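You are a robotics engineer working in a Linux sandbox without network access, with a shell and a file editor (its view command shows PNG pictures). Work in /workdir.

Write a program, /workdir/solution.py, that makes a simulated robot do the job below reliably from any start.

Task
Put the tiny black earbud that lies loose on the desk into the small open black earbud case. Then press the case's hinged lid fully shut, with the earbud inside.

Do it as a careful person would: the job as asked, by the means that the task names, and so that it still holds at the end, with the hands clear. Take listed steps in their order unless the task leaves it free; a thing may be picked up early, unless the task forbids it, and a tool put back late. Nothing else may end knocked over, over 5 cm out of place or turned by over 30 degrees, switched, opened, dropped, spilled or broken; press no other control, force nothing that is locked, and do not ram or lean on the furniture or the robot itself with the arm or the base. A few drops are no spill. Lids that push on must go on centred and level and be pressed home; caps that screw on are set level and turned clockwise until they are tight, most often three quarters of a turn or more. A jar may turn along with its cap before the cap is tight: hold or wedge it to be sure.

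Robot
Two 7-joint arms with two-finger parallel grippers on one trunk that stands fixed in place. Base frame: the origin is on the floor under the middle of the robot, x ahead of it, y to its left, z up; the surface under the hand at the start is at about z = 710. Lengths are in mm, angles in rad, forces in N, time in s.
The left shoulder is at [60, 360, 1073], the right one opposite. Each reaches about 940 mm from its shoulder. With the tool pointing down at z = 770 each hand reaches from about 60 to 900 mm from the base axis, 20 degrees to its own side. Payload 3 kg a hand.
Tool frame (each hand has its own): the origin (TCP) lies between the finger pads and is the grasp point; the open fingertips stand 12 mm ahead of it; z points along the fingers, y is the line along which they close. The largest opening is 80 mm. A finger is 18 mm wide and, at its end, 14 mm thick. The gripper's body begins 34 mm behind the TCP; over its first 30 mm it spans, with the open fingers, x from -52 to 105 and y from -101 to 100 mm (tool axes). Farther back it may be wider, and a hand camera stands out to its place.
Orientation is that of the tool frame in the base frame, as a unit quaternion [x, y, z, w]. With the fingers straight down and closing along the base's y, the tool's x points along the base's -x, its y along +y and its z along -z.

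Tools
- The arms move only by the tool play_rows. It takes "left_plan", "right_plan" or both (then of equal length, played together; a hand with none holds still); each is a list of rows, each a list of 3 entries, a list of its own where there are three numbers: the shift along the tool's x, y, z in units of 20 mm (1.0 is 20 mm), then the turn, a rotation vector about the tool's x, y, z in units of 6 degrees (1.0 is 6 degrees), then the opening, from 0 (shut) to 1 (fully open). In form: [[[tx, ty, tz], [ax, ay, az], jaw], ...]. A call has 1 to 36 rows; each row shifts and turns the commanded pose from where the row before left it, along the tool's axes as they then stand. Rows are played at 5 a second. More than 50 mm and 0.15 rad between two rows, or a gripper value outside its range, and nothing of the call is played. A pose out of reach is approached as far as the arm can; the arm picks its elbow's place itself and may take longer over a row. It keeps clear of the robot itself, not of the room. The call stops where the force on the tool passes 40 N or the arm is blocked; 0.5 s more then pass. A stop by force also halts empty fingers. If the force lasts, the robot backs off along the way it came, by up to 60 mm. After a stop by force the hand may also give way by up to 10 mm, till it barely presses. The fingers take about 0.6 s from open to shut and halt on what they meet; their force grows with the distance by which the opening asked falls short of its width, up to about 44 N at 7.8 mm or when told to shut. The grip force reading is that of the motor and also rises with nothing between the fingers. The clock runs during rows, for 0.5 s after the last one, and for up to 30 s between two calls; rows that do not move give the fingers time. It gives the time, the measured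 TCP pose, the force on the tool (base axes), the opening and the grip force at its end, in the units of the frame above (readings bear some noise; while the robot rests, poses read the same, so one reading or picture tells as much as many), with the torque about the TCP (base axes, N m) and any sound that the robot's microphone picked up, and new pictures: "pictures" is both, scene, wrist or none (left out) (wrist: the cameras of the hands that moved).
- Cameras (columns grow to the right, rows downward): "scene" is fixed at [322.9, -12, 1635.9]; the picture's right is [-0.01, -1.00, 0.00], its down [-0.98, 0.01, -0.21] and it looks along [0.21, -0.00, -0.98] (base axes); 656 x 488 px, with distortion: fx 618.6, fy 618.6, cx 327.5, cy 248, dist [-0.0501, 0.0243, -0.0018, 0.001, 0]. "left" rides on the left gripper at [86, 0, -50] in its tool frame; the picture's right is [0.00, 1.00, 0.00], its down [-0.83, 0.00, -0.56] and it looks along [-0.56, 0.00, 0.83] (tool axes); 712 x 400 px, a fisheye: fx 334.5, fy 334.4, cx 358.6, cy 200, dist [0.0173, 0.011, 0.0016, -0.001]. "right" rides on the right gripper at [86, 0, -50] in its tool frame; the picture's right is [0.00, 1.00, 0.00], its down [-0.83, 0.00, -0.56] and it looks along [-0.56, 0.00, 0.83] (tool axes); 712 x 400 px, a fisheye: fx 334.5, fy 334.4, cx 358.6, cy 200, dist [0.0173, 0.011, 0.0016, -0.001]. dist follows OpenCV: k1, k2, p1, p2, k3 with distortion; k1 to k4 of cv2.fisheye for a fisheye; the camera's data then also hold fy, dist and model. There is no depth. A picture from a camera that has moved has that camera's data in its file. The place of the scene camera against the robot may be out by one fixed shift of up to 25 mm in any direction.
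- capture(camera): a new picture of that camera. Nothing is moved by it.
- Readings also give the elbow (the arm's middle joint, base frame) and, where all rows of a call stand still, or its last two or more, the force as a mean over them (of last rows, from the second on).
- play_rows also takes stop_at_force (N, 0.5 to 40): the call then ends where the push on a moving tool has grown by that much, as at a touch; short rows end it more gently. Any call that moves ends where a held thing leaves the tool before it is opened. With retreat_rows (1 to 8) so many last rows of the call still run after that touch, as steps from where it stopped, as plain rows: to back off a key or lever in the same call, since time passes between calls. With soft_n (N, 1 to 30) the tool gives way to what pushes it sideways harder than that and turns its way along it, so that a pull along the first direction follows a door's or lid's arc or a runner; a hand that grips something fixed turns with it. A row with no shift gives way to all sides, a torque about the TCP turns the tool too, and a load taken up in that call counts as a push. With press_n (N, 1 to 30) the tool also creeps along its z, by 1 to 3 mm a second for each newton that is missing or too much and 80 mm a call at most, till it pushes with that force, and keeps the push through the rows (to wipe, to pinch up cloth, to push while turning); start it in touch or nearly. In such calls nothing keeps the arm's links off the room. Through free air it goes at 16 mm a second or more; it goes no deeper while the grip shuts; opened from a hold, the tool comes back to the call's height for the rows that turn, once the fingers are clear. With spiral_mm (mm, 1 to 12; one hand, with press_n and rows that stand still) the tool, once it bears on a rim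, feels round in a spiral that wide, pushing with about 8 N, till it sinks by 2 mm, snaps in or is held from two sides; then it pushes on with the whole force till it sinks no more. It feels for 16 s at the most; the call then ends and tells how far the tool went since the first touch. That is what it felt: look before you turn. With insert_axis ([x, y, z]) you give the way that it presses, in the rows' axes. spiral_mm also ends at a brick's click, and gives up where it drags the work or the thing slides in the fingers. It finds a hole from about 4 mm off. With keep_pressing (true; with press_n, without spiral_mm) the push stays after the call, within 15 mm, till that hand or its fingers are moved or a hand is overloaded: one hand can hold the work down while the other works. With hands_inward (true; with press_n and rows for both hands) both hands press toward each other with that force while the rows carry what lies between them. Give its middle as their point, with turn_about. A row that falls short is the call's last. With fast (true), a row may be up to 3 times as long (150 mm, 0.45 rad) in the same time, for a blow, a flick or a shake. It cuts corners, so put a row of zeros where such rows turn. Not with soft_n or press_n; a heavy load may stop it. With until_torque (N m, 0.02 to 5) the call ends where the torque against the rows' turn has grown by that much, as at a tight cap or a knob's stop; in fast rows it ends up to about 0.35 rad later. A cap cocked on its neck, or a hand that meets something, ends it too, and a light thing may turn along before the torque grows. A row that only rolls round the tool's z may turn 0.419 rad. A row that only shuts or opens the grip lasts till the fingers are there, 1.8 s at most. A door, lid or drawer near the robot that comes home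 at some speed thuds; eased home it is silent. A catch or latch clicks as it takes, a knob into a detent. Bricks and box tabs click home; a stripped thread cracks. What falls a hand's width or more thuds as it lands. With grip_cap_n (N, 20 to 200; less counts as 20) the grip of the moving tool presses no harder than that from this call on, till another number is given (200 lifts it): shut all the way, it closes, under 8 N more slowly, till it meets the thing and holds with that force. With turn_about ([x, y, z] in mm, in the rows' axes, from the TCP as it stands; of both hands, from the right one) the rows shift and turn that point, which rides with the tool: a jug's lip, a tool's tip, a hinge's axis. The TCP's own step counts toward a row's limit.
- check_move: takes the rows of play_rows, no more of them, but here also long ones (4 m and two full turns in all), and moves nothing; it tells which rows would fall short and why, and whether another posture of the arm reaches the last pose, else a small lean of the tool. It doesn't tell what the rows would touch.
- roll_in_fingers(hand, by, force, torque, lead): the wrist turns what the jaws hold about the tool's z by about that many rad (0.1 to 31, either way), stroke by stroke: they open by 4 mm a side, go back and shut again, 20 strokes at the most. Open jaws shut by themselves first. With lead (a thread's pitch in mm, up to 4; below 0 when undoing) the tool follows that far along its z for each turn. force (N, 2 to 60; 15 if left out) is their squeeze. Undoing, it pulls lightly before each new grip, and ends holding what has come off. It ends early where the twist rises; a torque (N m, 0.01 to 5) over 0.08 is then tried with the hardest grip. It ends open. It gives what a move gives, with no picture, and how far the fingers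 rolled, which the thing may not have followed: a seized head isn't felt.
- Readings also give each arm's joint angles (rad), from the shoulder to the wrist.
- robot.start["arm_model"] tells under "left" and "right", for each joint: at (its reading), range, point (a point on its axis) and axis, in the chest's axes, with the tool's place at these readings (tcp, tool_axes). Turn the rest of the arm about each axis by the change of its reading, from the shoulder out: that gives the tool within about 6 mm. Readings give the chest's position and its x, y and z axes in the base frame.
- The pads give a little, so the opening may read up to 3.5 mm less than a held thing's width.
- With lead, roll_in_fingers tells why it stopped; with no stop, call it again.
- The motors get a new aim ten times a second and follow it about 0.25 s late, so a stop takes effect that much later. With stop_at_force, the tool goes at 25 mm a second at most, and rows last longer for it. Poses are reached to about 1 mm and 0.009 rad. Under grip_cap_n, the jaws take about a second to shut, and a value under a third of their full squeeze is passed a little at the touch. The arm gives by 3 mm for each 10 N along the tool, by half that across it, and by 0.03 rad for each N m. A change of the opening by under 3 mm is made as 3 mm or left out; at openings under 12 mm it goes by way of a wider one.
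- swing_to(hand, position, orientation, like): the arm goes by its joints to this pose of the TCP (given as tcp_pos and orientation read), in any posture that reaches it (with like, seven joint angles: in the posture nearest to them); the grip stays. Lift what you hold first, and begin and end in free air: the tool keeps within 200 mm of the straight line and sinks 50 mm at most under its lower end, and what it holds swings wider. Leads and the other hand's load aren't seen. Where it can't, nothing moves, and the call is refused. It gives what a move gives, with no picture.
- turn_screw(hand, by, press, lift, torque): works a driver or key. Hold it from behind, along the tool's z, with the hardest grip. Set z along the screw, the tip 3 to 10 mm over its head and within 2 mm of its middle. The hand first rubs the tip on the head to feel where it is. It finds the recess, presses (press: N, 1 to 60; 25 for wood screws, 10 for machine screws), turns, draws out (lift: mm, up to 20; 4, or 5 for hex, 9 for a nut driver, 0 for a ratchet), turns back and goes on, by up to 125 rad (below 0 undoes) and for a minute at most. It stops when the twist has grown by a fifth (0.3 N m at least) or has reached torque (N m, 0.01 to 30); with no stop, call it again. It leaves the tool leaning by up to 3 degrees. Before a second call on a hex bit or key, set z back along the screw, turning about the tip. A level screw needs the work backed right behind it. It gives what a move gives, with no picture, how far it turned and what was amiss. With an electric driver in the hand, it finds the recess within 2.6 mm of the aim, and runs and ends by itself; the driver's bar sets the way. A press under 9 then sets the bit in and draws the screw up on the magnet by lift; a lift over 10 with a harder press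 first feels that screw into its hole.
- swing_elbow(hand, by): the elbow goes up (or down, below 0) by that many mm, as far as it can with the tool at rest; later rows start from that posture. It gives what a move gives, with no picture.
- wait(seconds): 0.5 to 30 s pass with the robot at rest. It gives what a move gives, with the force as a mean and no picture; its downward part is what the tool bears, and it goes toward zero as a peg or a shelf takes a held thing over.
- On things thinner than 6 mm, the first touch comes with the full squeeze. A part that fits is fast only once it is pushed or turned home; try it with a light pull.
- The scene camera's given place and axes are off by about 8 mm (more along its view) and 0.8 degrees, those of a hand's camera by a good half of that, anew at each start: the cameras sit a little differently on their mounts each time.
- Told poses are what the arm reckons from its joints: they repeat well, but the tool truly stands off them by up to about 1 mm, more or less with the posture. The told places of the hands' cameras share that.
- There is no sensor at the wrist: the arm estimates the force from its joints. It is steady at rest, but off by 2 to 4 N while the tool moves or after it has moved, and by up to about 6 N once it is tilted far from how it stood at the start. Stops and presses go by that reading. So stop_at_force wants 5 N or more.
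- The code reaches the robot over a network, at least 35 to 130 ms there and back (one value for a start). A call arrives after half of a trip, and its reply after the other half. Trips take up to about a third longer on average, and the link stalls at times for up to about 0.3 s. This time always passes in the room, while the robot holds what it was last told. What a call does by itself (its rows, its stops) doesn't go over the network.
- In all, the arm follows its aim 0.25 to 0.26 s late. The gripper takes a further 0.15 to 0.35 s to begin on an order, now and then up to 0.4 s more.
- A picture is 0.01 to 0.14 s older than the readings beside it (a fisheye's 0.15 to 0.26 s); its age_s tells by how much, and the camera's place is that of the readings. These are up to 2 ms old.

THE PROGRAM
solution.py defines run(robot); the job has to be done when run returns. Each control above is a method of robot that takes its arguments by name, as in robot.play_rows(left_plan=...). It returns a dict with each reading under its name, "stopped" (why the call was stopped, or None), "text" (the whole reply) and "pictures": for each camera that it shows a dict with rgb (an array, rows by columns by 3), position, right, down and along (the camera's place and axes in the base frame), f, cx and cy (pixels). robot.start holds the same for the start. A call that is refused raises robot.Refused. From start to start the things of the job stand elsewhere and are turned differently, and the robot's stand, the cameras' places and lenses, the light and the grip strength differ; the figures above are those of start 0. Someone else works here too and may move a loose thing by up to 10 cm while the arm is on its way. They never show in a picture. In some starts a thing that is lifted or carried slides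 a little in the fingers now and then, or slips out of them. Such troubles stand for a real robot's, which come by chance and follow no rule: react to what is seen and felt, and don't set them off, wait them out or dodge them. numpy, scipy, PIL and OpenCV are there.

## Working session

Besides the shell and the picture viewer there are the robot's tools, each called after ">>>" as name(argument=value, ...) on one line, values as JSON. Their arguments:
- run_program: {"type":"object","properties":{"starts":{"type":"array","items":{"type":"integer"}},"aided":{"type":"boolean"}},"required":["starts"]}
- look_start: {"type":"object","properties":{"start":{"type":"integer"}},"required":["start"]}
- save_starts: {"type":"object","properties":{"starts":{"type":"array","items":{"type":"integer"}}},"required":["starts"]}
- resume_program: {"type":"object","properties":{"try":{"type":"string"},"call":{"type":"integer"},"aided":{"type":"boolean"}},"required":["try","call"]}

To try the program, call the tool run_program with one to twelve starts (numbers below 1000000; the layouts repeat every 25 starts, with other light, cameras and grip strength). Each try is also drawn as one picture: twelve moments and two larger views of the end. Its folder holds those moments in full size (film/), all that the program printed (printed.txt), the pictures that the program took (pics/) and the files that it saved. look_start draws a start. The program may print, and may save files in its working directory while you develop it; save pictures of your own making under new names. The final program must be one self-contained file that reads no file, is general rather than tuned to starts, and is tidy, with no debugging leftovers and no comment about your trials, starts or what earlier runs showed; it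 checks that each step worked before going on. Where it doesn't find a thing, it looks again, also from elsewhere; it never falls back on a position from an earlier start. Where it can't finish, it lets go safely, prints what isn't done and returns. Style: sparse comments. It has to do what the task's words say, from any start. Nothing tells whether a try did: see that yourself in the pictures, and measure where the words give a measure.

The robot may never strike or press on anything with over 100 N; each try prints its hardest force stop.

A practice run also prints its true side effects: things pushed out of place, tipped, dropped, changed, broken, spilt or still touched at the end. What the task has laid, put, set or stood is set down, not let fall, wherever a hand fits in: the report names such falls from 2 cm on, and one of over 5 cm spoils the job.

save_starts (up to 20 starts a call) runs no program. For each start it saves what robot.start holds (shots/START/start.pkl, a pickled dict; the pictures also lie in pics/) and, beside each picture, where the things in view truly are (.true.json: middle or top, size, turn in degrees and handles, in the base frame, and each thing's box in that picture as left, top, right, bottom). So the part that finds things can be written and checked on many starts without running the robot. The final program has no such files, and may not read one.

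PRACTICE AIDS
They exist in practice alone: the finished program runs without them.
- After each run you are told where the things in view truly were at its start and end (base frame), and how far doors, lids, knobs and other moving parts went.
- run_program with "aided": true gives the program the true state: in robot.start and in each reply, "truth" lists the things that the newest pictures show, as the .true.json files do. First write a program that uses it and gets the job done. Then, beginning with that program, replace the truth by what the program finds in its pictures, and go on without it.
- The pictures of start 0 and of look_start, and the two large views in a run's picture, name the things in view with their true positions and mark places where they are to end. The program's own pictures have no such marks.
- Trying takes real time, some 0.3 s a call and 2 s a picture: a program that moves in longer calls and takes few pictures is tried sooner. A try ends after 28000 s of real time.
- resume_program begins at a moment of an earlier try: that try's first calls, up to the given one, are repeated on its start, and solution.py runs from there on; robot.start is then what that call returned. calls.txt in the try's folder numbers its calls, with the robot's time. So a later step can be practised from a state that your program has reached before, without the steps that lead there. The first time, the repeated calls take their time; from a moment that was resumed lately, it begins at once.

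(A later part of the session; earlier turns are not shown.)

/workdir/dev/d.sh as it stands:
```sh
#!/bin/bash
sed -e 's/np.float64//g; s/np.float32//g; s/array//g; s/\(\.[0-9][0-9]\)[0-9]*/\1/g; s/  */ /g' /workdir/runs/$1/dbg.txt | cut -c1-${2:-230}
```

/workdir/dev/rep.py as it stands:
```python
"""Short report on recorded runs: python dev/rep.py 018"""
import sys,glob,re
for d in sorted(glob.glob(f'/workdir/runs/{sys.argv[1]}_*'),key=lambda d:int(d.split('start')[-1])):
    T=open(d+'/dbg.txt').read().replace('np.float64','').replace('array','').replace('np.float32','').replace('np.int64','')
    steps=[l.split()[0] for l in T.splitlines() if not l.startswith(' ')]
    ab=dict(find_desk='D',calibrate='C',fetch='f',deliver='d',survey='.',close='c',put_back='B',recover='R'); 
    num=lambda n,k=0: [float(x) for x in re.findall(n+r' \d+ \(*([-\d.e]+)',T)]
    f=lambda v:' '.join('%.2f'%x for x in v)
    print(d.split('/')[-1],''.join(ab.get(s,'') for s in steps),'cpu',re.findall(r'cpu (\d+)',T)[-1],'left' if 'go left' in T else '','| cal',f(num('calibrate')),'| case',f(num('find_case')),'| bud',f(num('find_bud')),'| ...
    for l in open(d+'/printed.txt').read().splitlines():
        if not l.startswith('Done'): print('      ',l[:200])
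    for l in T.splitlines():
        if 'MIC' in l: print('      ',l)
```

>>> run_program(starts=[104,109,114,117], aided=true)

```text
start 104: the program ran to its end; ended at 145 s after 87 calls; force stops 0; side effects: none; picture: runs/024_start104/film.png
truly, at the start (base frame, mm): earbud middle [644.0, -54.0, 716.0], turned 143.0 degrees; earbud case middle [554.0, -12.0, 720.0], turned 176.0 degrees; earbud case lid middle [552.0, -39.0, 747.0], turned to 100.0 degrees (shut 0.0, open 100.0); microphone mute button middle [621.0, 91.0, 893.0], slid to -0.0 (shut 0.0, open 2.0); microphone forearm middle [706.0, 190.0, 884.0], turned to -0.0 degrees (shut -40.0, open 60.0); microphone arm middle [635.0, 196.0, 813.0], turned to 0.0 degrees (shut -50.0, open 15.0); microphone middle [614.0, 74.0, 860.0], turned to -0.0 degrees (shut -10.0, open 45.0); left ctrl key middle [606.0, -346.0, 729.0], slid to -0.0 (shut 0.0, open 3.0); left shift key middle [625.0, -355.0, 730.0], slid to -0.0 (shut 0.0, open 3.0); sys key middle [606.0, -370.0, 729.0], slid to -0.0 (shut 0.0, open 3.0); caps key middle [644.0, -351.0, 731.0], slid to -0.0 (shut 0.0, open 3.0); tab key middle [663.0, -348.0, 732.0], slid to -0.0 (shut 0.0, open 3.0); left alt key middle [606.0, -393.0, 729.0], slid to -0.0 (shut 0.0, open 3.0); z key middle [625.0, -386.0, 730.0], slid to -0.0 (shut 0.0, open 3.0); a key middle [644.0, -377.0, 731.0], slid to -0.0 (shut 0.0, open 3.0); tick key middle [682.0, -343.0, 733.0], slid to -0.0 (shut 0.0, open 3.0)
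truly, at the end (base frame, mm): earbud case middle [536.0, -32.0, 720.0], turned 178.0 degrees; earbud case lid middle [536.0, -32.0, 736.0], turned to -0.0 degrees (shut 0.0, open 100.0); aluminium wrist rest middle [543.0, -490.0, 722.0], turned -90.0 degrees; space key middle [606.0, -465.0, 729.0], slid to -0.0 (shut 0.0, open 3.0); left alt key middle [606.0, -393.0, 729.0], slid to -0.0 (shut 0.0, open 3.0); sys key middle [606.0, -370.0, 729.0], slid to -0.0 (shut 0.0, open 3.0); v key middle [625.0, -443.0, 730.0], slid to -0.0 (shut 0.0, open 3.0); c key middle [625.0, -424.0, 730.0], slid to -0.0 (shut 0.0, open 3.0); b key middle [625.0, -462.0, 730.0], slid to -0.0 (shut 0.0, open 3.0); right alt key middle [606.0, -533.0, 729.0], slid to -0.0 (shut 0.0, open 3.0); left ctrl key middle [606.0, -346.0, 729.0], slid to -0.0 (shut 0.0, open 3.0); x key middle [625.0, -405.0, 730.0], slid to -0.0 (shut 0.0, open 3.0); n key middle [625.0, -481.0, 730.0], slid to -0.0 (shut 0.0, open 3.0); z key middle [625.0, -386.0, 730.0], slid to -0.0 (shut 0.0, open 3.0); m key middle [625.0, -500.0, 730.0], slid to -0.0 (shut 0.0, open 3.0); fn key middle [606.0, -552.0, 729.0], slid to -0.0 (shut 0.0, open 3.0)
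truly, parts that move: earbud case lid turns from 0 (shut) to 100 (open) degrees: 100 at the start, -0 to 100 on the way, -0 at the end; microphone mute button slides from 0 (shut) to 2 (open) mm: -0 at the start, -0 to -0 on the way, -0 at the end; microphone forearm turns from -40 (shut) to 60 (open) degrees: -0 at the start, -0 to -0 on the way, -0 at the end; microphone arm turns from -50 (shut) to 15 (open) degrees: 0 at the start, 0 to 0 on the way, 0 at the end; microphone turns from -10 (shut) to 45 (open) degrees: -0 at the start, -0 to -0 on the way, -0 at the end; left ctrl key slides from 0 (shut) to 3 (open) mm: -0 at the start, -0 to -0 on the way, -0 at the end; left shift key slides from 0 (shut) to 3 (open) mm: -0 at the start, -0 to -0 on the way, -0 at the end; sys key slides from 0 (shut) to 3 (open) mm: -0 at the start, -0 to -0 on the way, -0 at the end
Done: the earbud is in the case and the lid is shut.

start 109: the program ran to its end; ended at 158 s after 94 calls; force stops 0; side effects: none; picture: runs/024_start109/film.png
truly, at the start (base frame, mm): earbud middle [567.0, 13.0, 716.0], turned -142.0 degrees; earbud case middle [473.0, 2.0, 720.0], turned 171.0 degrees; earbud case lid middle [469.0, -25.0, 747.0], turned to 100.0 degrees (shut 0.0, open 100.0); microphone forearm middle [556.0, 240.0, 884.0], turned to -0.0 degrees (shut -40.0, open 60.0); microphone arm middle [485.0, 246.0, 813.0], turned to 0.0 degrees (shut -50.0, open 15.0); microphone mute button middle [471.0, 140.0, 893.0], slid to -0.0 (shut 0.0, open 2.0); microphone middle [464.0, 124.0, 860.0], turned to -0.0 degrees (shut -10.0, open 45.0); headset middle [550.0, 385.0, 801.0], turned -90.0 degrees; brown phone middle [707.0, -159.0, 828.0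], turned 1.0 degrees; tick key middle [532.0, -294.0, 733.0], slid to -0.0 (shut 0.0, open 3.0); tab key middle [513.0, -298.0, 732.0], slid to -0.0 (shut 0.0, open 3.0); esc key middle [551.0, -294.0, 734.0], slid to -0.0 (shut 0.0, open 3.0); caps key middle [494.0, -301.0, 731.0], slid to -0.0 (shut 0.0, open 3.0); one key middle [532.0, -313.0, 733.0], slid to -0.0 (shut 0.0, open 3.0); function one key middle [551.0, -313.0, 734.0], slid to -0.0 (shut 0.0, open 3.0); q key middle [513.0, -322.0, 732.0], slid to -0.0 (shut 0.0, open 3.0)
truly, at the end (base frame, mm): earbud middle [479.0, -9.0, 720.0], turned -104.0 degrees; earbud case middle [471.0, -4.0, 720.0], turned 177.0 degrees; earbud case lid middle [471.0, -4.0, 736.0], turned to -0.0 degrees (shut 0.0, open 100.0); microphone forearm middle [556.0, 240.0, 884.0], turned to -0.0 degrees (shut -40.0, open 60.0); microphone arm middle [485.0, 246.0, 813.0], turned to 0.0 degrees (shut -50.0, open 15.0); headset middle [550.0, 385.0, 801.0], turned -90.0 degrees; space key middle [456.0, -415.0, 729.0], slid to -0.0 (shut 0.0, open 3.0); aluminium wrist rest middle [393.0, -440.0, 722.0], turned -90.0 degrees; right alt key middle [456.0, -484.0, 729.0], slid to -0.0 (shut 0.0, open 3.0); n key middle [475.0, -431.0, 730.0], slid to -0.0 (shut 0.0, open 3.0); m key middle [475.0, -450.0, 730.0], slid to -0.0 (shut 0.0, open 3.0); b key middle [475.0, -412.0, 730.0], slid to -0.0 (shut 0.0, open 3.0); comma key middle [475.0, -469.0, 730.0], slid to -0.0 (shut 0.0, open 3.0); microphone mute button middle [471.0, 140.0, 893.0], slid to -0.0 (shut 0.0, open 2.0); fn key middle [456.0, -503.0, 729.0], slid to -0.0 (shut 0.0, open 3.0); v key middle [475.0, -393.0, 730.0], slid to -0.0 (shut 0.0, open 3.0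)
truly, parts that move: earbud case lid turns from 0 (shut) to 100 (open) degrees: 100 at the start, -0 to 100 on the way, -0 at the end; microphone forearm turns from -40 (shut) to 60 (open) degrees: -0 at the start, -0 to -0 on the way, -0 at the end; microphone arm turns from -50 (shut) to 15 (open) degrees: 0 at the start, 0 to 0 on the way, 0 at the end; microphone mute button slides from 0 (shut) to 2 (open) mm: -0 at the start, -0 to -0 on the way, -0 at the end; microphone turns from -10 (shut) to 45 (open) degrees: -0 at the start, -0 to -0 on the way, -0 at the end; tick key slides from 0 (shut) to 3 (open) mm: -0 at the start, -0 to -0 on the way, -0 at the end; tab key slides from 0 (shut) to 3 (open) mm: -0 at the start, -0 to -0 on the way, -0 at the end; esc key slides from 0 (shut) to 3 (open) mm: -0 at the start, -0 to -0 on the way, -0 at the end
Done: the earbud is in the case and the lid is shut.

start 114: the program ran to its end; ended at 161 s after 107 calls; force stops 0; side effects: none; picture: runs/024_start114/film.png
truly, at the start (base frame, mm): earbud middle [202.0, -49.0, 716.0], turned -121.0 degrees; earbud case middle [415.0, -12.0, 720.0], turned -49.0 degrees; earbud case lid middle [436.0, 6.0, 747.0], turned to 100.0 degrees (shut 0.0, open 100.0); brown phone middle [557.0, -209.0, 828.0], turned 1.0 degrees; lantern dial middle [722.0, 149.0, 848.0], turned to 120.0 degrees (shut 0.0, open 180.0); lantern handle middle [722.0, 149.0, 836.0], turned to 0.0 degrees (shut -80.0, open 80.0); small monitor middle [578.0, -468.0, 846.0], turned to -0.0 degrees (shut 0.0, open 20.0); esc key middle [401.0, -343.0, 734.0], slid to -0.0 (shut 0.0, open 3.0); table lantern middle [722.0, 149.0, 777.0], turned -98.0 degrees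; steel tumbler middle [511.0, -44.0, 796.0], turned -90.0 degrees; function one key middle [401.0, -362.0, 734.0], slid to -0.0 (shut 0.0, open 3.0); small monitor stand middle [600.0, -468.0, 756.0], turned -90.0 degrees; function two key middle [401.0, -381.0, 734.0], slid to -0.0 (shut 0.0, open 3.0); microphone forearm middle [406.0, 190.0, 884.0], turned to -0.0 degrees (shut -40.0, open 60.0); tick key middle [382.0, -343.0, 733.0], slid to -0.0 (shut 0.0, open 3.0); wide monitor middle [695.0, -474.0, 1135.0], turned to 0.0 degrees (shut -5.0, open 5.0)
truly, at the end (base frame, mm): earbud case middle [426.0, -2.0, 720.0], turned -57.0 degrees; earbud case lid middle [426.0, -2.0, 736.0], turned to -0.0 degrees (shut 0.0, open 100.0); small monitor middle [578.0, -468.0, 846.0], turned to -0.0 degrees (shut 0.0, open 20.0); wide monitor middle [695.0, -474.0, 1135.0], turned to 0.0 degrees (shut -5.0, open 5.0); microphone forearm middle [406.0, 190.0, 884.0], turned to -0.0 degrees (shut -40.0, open 60.0); headset middle [400.0, 335.0, 801.0], turned -90.0 degrees; function five key middle [401.0, -438.0, 734.0], slid to -0.0 (shut 0.0, open 3.0); function six key middle [401.0, -457.0, 734.0], slid to -0.0 (shut 0.0, open 3.0); function four key middle [401.0, -419.0, 734.0], slid to -0.0 (shut 0.0, open 3.0); five key middle [382.0, -438.0, 733.0], slid to -0.0 (shut 0.0, open 3.0); six key middle [382.0, -457.0, 733.0], slid to -0.0 (shut 0.0, open 3.0); four key middle [382.0, -419.0, 733.0], slid to -0.0 (shut 0.0, open 3.0); function seven key middle [401.0, -476.0, 734.0], slid to -0.0 (shut 0.0, open 3.0); function three key middle [401.0, -400.0, 734.0], slid to -0.0 (shut 0.0, open 3.0); seven key middle [382.0, -476.0, 733.0], slid to -0.0 (shut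 0.0, open 3.0); t key middle [363.0, -448.0, 732.0], slid to -0.0 (shut 0.0, open 3.0)
truly, parts that move: earbud case lid turns from 0 (shut) to 100 (open) degrees: 100 at the start, -0 to 100 on the way, -0 at the end; lantern dial turns from 0 (shut) to 180 (open) degrees: 120 at the start, 120 to 120 on the way, 120 at the end; lantern handle turns from -80 (shut) to 80 (open) degrees: 0 at the start, 0 to 0 on the way, 0 at the end; small monitor turns from 0 (shut) to 20 (open) degrees: -0 at the start, -0 to -0 on the way, -0 at the end; esc key slides from 0 (shut) to 3 (open) mm: -0 at the start, -0 to -0 on the way, -0 at the end; function one key slides from 0 (shut) to 3 (open) mm: -0 at the start, -0 to -0 on the way, -0 at the end; function two key slides from 0 (shut) to 3 (open) mm: -0 at the start, -0 to -0 on the way, -0 at the end; microphone forearm turns from -40 (shut) to 60 (open) degrees: -0 at the start, -0 to -0 on the way, -0 at the end
Done: the earbud is in the case and the lid is shut.

start 117: the program ran to its end; ended at 233 s after 140 calls; force stops 0; side effects: none; picture: runs/024_start117/film.png
truly, at the start (base frame, mm): earbud middle [309.0, 120.0, 716.0], turned -55.0 degrees; earbud case middle [398.0, -37.0, 720.0], turned 104.0 degrees; earbud case lid middle [371.0, -44.0, 747.0], turned to 100.0 degrees (shut 0.0, open 100.0); lantern dial middle [772.0, 199.0, 848.0], turned to 120.0 degrees (shut 0.0, open 180.0); lantern handle middle [772.0, 199.0, 836.0], turned to 0.0 degrees (shut -80.0, open 80.0); microphone forearm middle [456.0, 240.0, 884.0], turned to -0.0 degrees (shut -40.0, open 60.0); table lantern middle [772.0, 199.0, 777.0], turned -98.0 degrees; brown phone middle [607.0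, -159.0, 828.0], turned 1.0 degrees; microphone mute button middle [371.0, 140.0, 893.0], slid to -0.0 (shut 0.0, open 2.0); steel tumbler middle [561.0, 6.0, 796.0], turned -90.0 degrees; microphone arm middle [385.0, 246.0, 813.0], turned to 0.0 degrees (shut -50.0, open 15.0); small monitor middle [628.0, -418.0, 846.0], turned to -0.0 degrees (shut 0.0, open 20.0); microphone middle [364.0, 124.0, 860.0], turned to -0.0 degrees (shut -10.0, open 45.0); wide monitor middle [745.0, -424.0, 1135.0], turned to 0.0 degrees (shut -5.0, open 5.0); headset middle [450.0, 385.0, 801.0], turned -90.0 degrees; esc key middle [451.0, -294.0, 734.0], slid to -0.0 (shut 0.0, open 3.0)
truly, at the end (base frame, mm): earbud case middle [368.0, -12.0, 720.0], turned 118.0 degrees; earbud case lid middle [368.0, -12.0, 736.0], turned to -0.0 degrees (shut 0.0, open 100.0); microphone forearm middle [456.0, 240.0, 884.0], turned to -0.0 degrees (shut -40.0, open 60.0); headset middle [450.0, 385.0, 801.0], turned -90.0 degrees; microphone arm middle [385.0, 246.0, 813.0], turned to 0.0 degrees (shut -50.0, open 15.0); small monitor middle [628.0, -418.0, 846.0], turned to -0.0 degrees (shut 0.0, open 20.0); u key middle [413.0, -436.0, 732.0], slid to -0.0 (shut 0.0, open 3.0); j key middle [394.0, -441.0, 731.0], slid to -0.0 (shut 0.0, open 3.0); i key middle [413.0, -455.0, 732.0], slid to -0.0 (shut 0.0, open 3.0); y key middle [413.0, -417.0, 732.0], slid to -0.0 (shut 0.0, open 3.0); h key middle [394.0, -422.0, 731.0], slid to -0.0 (shut 0.0, open 3.0); eight key middle [432.0, -446.0, 733.0], slid to -0.0 (shut 0.0, open 3.0); k key middle [394.0, -460.0, 731.0], slid to -0.0 (shut 0.0, open 3.0); seven key middle [432.0, -427.0, 733.0], slid to -0.0 (shut 0.0, open 3.0);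 nine key middle [432.0, -465.0, 733.0], slid to -0.0 (shut 0.0, open 3.0); o key middle [413.0, -474.0, 732.0], slid to -0.0 (shut 0.0, open 3.0)
truly, parts that move: earbud case lid turns from 0 (shut) to 100 (open) degrees: 100 at the start, -0 to 100 on the way, -0 at the end; lantern dial turns from 0 (shut) to 180 (open) degrees: 120 at the start, 120 to 120 on the way, 120 at the end; lantern handle turns from -80 (shut) to 80 (open) degrees: 0 at the start, 0 to 0 on the way, 0 at the end; microphone forearm turns from -40 (shut) to 60 (open) degrees: -0 at the start, -0 to -0 on the way, -0 at the end; microphone mute button slides from 0 (shut) to 2 (open) mm: -0 at the start, -0 to -0 on the way, -0 at the end; microphone arm turns from -50 (shut) to 15 (open) degrees: 0 at the start, 0 to 0 on the way, 0 at the end; small monitor turns from 0 (shut) to 20 (open) degrees: -0 at the start, -0 to -0 on the way, -0 at the end; microphone turns from -10 (shut) to 45 (open) degrees: -0 at the start, -0 to -0 on the way, -0 at the end
Done: the earbud is in the case and the lid is shut.
```

```bash
cd /workdir; export OMP_NUM_THREADS=1; python dev/rep.py 024; dev/d.sh 024_start117 150 | grep -v -e slip -e find_bud | tail -62; dev/d.sh 024_start104 150 | grep -e truth -e '^[a-z]' -e feel | uniq
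```

```text
024_start104 DCf.fd.c.c. cpu 36  | cal 0.93 | case 0.95 0.93 0.80 0.87 0.76 | bud 0.95 0.26 | slip 0.89 0.94 0.84 0.74 0.88 | askew 0.12 | filled 0.87 | feel -0.2
024_start109 DCfd.fd.c.c. cpu 32  | cal 0.91 | case 0.96 0.94 0.94 0.91 0.92 | bud 0.96 0.94 0.42 | slip 0.94 0.94 0.92 0.91 0.87 | askew 0.10 -0.28 | filled 0.67 | feel -1.0
024_start114 DCfd.fd.c.c. cpu 27  | cal 0.90 | case 0.95 0.93 0.94 0.94 0.93 | bud 0.95 0.94 0.44 | slip 0.54 0.93 0.88 0.93 0.88 | askew -0.26 -0.23 | filled 0.75 | feel -2.1
024_start117 DCfd.fd.f.fd.c.c. cpu 65  | cal 0.92 | case 0.94 0.93 0.92 0.82 0.94 0.88 0.92 | bud 0.96 0.33 0.94 0.94 0.36 | slip 0.93 0.94 0.62 0.93 0.83 0.92 0.85 | askew -0.62 -0.71 -0.33 | filled 0.50 0.81 | feel -1.2
 truth [398.0, -37.0, 720.0] 104.0 100.0 [309.0, 120.0, 716.0] -55.0
 truth [398.0, -37.0, 720.0] 104.0 100.0 [280.0, 111.0, 741.0] -42.0
 askew 4 -0.61
deliver call 20 cpu 16 
 go right ('6', ([283., -8., 727., 210., 42., 18.]))
survey call 24 cpu 17 
 go right ('18', ([363., -57., 812., 210., 32., 60.]))
 truth [372.0, 45.0, 720.0] 127.0 100.0 None None
 find_case 5 ((0.93), ([371.78, 44.85, 710. , 127.34, 99.47]))
 filled 5 0.50
 go right ('67', ([397., -37., 857., 230., 17., 60.]))
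 truth [372.0, 45.0, 720.0] 127.0 100.0 [283.0, -8.0, 716.0] -60.0
fetch call 30 cpu 20 
 go right None
 go right ('20', ([282., -9., 726., 210., 42., 46.]))
 truth [372.0, 45.0, 720.0] 127.0 100.0 [283.0, -8.0, 716.0] -60.0
 truth [372.0, 45.0, 720.0] 127.0 100.0 [283.0, -8.0, 746.0] -60.0
 askew 8 -0.70
deliver call 39 cpu 47 
 go right ('1', ([283., -18., 727., 210., 42., 18.]))
survey call 43 cpu 47 
 go right ('90', ([429., 45., 883., 180., 2., 60.]))
 truth [372.0, 45.0, 720.0] 127.0 100.0 [283.0, -18.0, 716.0] -60.0
 find_case 9 ((0.92), ([370.8 , 44.28, 710. , 127.58, 98.78]))
fetch call 46 cpu 49 
 go right ('18', ([380., -72., 751., 168., -18., 80.]))
 truth [372.0, 45.0, 720.0] 127.0 100.0 [283.0, -18.0, 716.0] -60.0
survey call 52 cpu 55 
 go right ('38', ([404., -19., 816., 153., -3., 60.]))
 truth [378.0, -8.0, 720.0] 119.0 100.0 [283.0, -18.0, 716.0] -60.0
 find_case 11 ((0.82), ([377.22, -8.38, 710. , 119.47, 99.94]))
fetch call 55 cpu 56 
 go right ('10', ([281., -20., 725., 198., 12., 46.]))
 truth [378.0, -8.0, 720.0] 119.0 100.0 [283.0, -18.0, 716.0] -60.0
 truth [378.0, -8.0, 720.0] 119.0 100.0 [285.0, -19.0, 746.0] -71.0
 askew 13 -0.32
deliver call 64 cpu 58 
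 go right ('52', ([381., -6., 746., 229., 12., 17.]))
 truth [378.0, -8.0, 720.0] 119.0 100.0 [381.0, -6.0, 747.0] -40.0
survey call 71 cpu 59 
 go right ('8', ([364., -25., 817., 229., 22., 60.]))
 truth [378.0, -8.0, 720.0] 119.0 100.0 [384.0, -13.0, 721.0] -58.0
 find_case 15 ((0.94), ([377.31, -8.41, 710. , 119.07, 100.77]))
 filled 15 0.80
close call 74 cpu 61 
 go right ('13', ([353., -38., 787., 129., 12., 80.]))
 truth [378.0, -8.0, 720.0] 119.0 100.0 [384.0, -13.0, 721.0] -58.0
 feel -1.2
survey call 86 cpu 63 
 go right ('23', ([394., -29., 816., 129., -3., 60.]))
 truth [367.0, -13.0, 720.0] 117.0 20.2 None None
 find_case 17 ((0.88), ([366.32, -13.13, 710. , 117.74, 15.97]))
close call 89 cpu 64 
 go right ('4', ([359., -11., 771., 138., -12., 0.]))
 truth [367.0, -13.0, 720.0] 117.0 20.2 None None
 heard: click
survey call 95 cpu 65 
 go right ('23', ([385., -31., 816., 138., -3., 60.]))
 truth [368.0, -12.0, 720.0] 118.0 -0.0 None None
 find_case 19 ((0.91), ([366.9 , -12.58, 710. , 297.86, -7.79]))
None call 98 cpu 65 
 go right ('8', ([ 390., -440., 1080., 0., 0., 80.]))
find_desk call 0 cpu 0 
 truth [554.0, -12.0, 720.0] 176.0 100.0 [644.0, -54.0, 716.0] 143.0
calibrate call 5 cpu 1 [ 495. -150. 710. 0.]
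 truth [554.0, -12.0, 720.0] 176.0 100.0 [644.0, -54.0, 716.0] 143.0
fetch call 11 cpu 4 
 truth [554.0, -12.0, 720.0] 176.0 100.0 [644.0, -54.0, 716.0] 143.0
survey call 17 cpu 22 
 truth [536.0, -27.0, 720.0] 180.0 100.0 [644.0, -54.0, 716.0] 143.0
fetch call 20 cpu 23 
 truth [536.0, -27.0, 720.0] 180.0 100.0 [644.0, -54.0, 716.0] 143.0
 truth [536.0, -27.0, 720.0] 180.0 100.0 [644.0, -54.0, 746.0] 149.0
deliver call 29 cpu 25 
 truth [536.0, -27.0, 720.0] 180.0 100.0 [536.0, -33.0, 747.0] 89.0
survey call 36 cpu 27 
 truth [536.0, -27.0, 720.0] 180.0 100.0 [536.0, -28.0, 720.0] 89.0
close call 39 cpu 31 
 truth [536.0, -27.0, 720.0] 180.0 100.0 [536.0, -28.0, 720.0] 89.0
 feel -0.2
survey call 50 cpu 31 
 truth [536.0, -33.0, 720.0] 178.0 54.7 [536.0, -34.0, 720.0] 87.0
close call 53 cpu 32 
 truth [536.0, -33.0, 720.0] 178.0 54.7 None None
survey call 59 cpu 33 
 truth [536.0, -32.0, 720.0] 178.0 -0.0 None None
```

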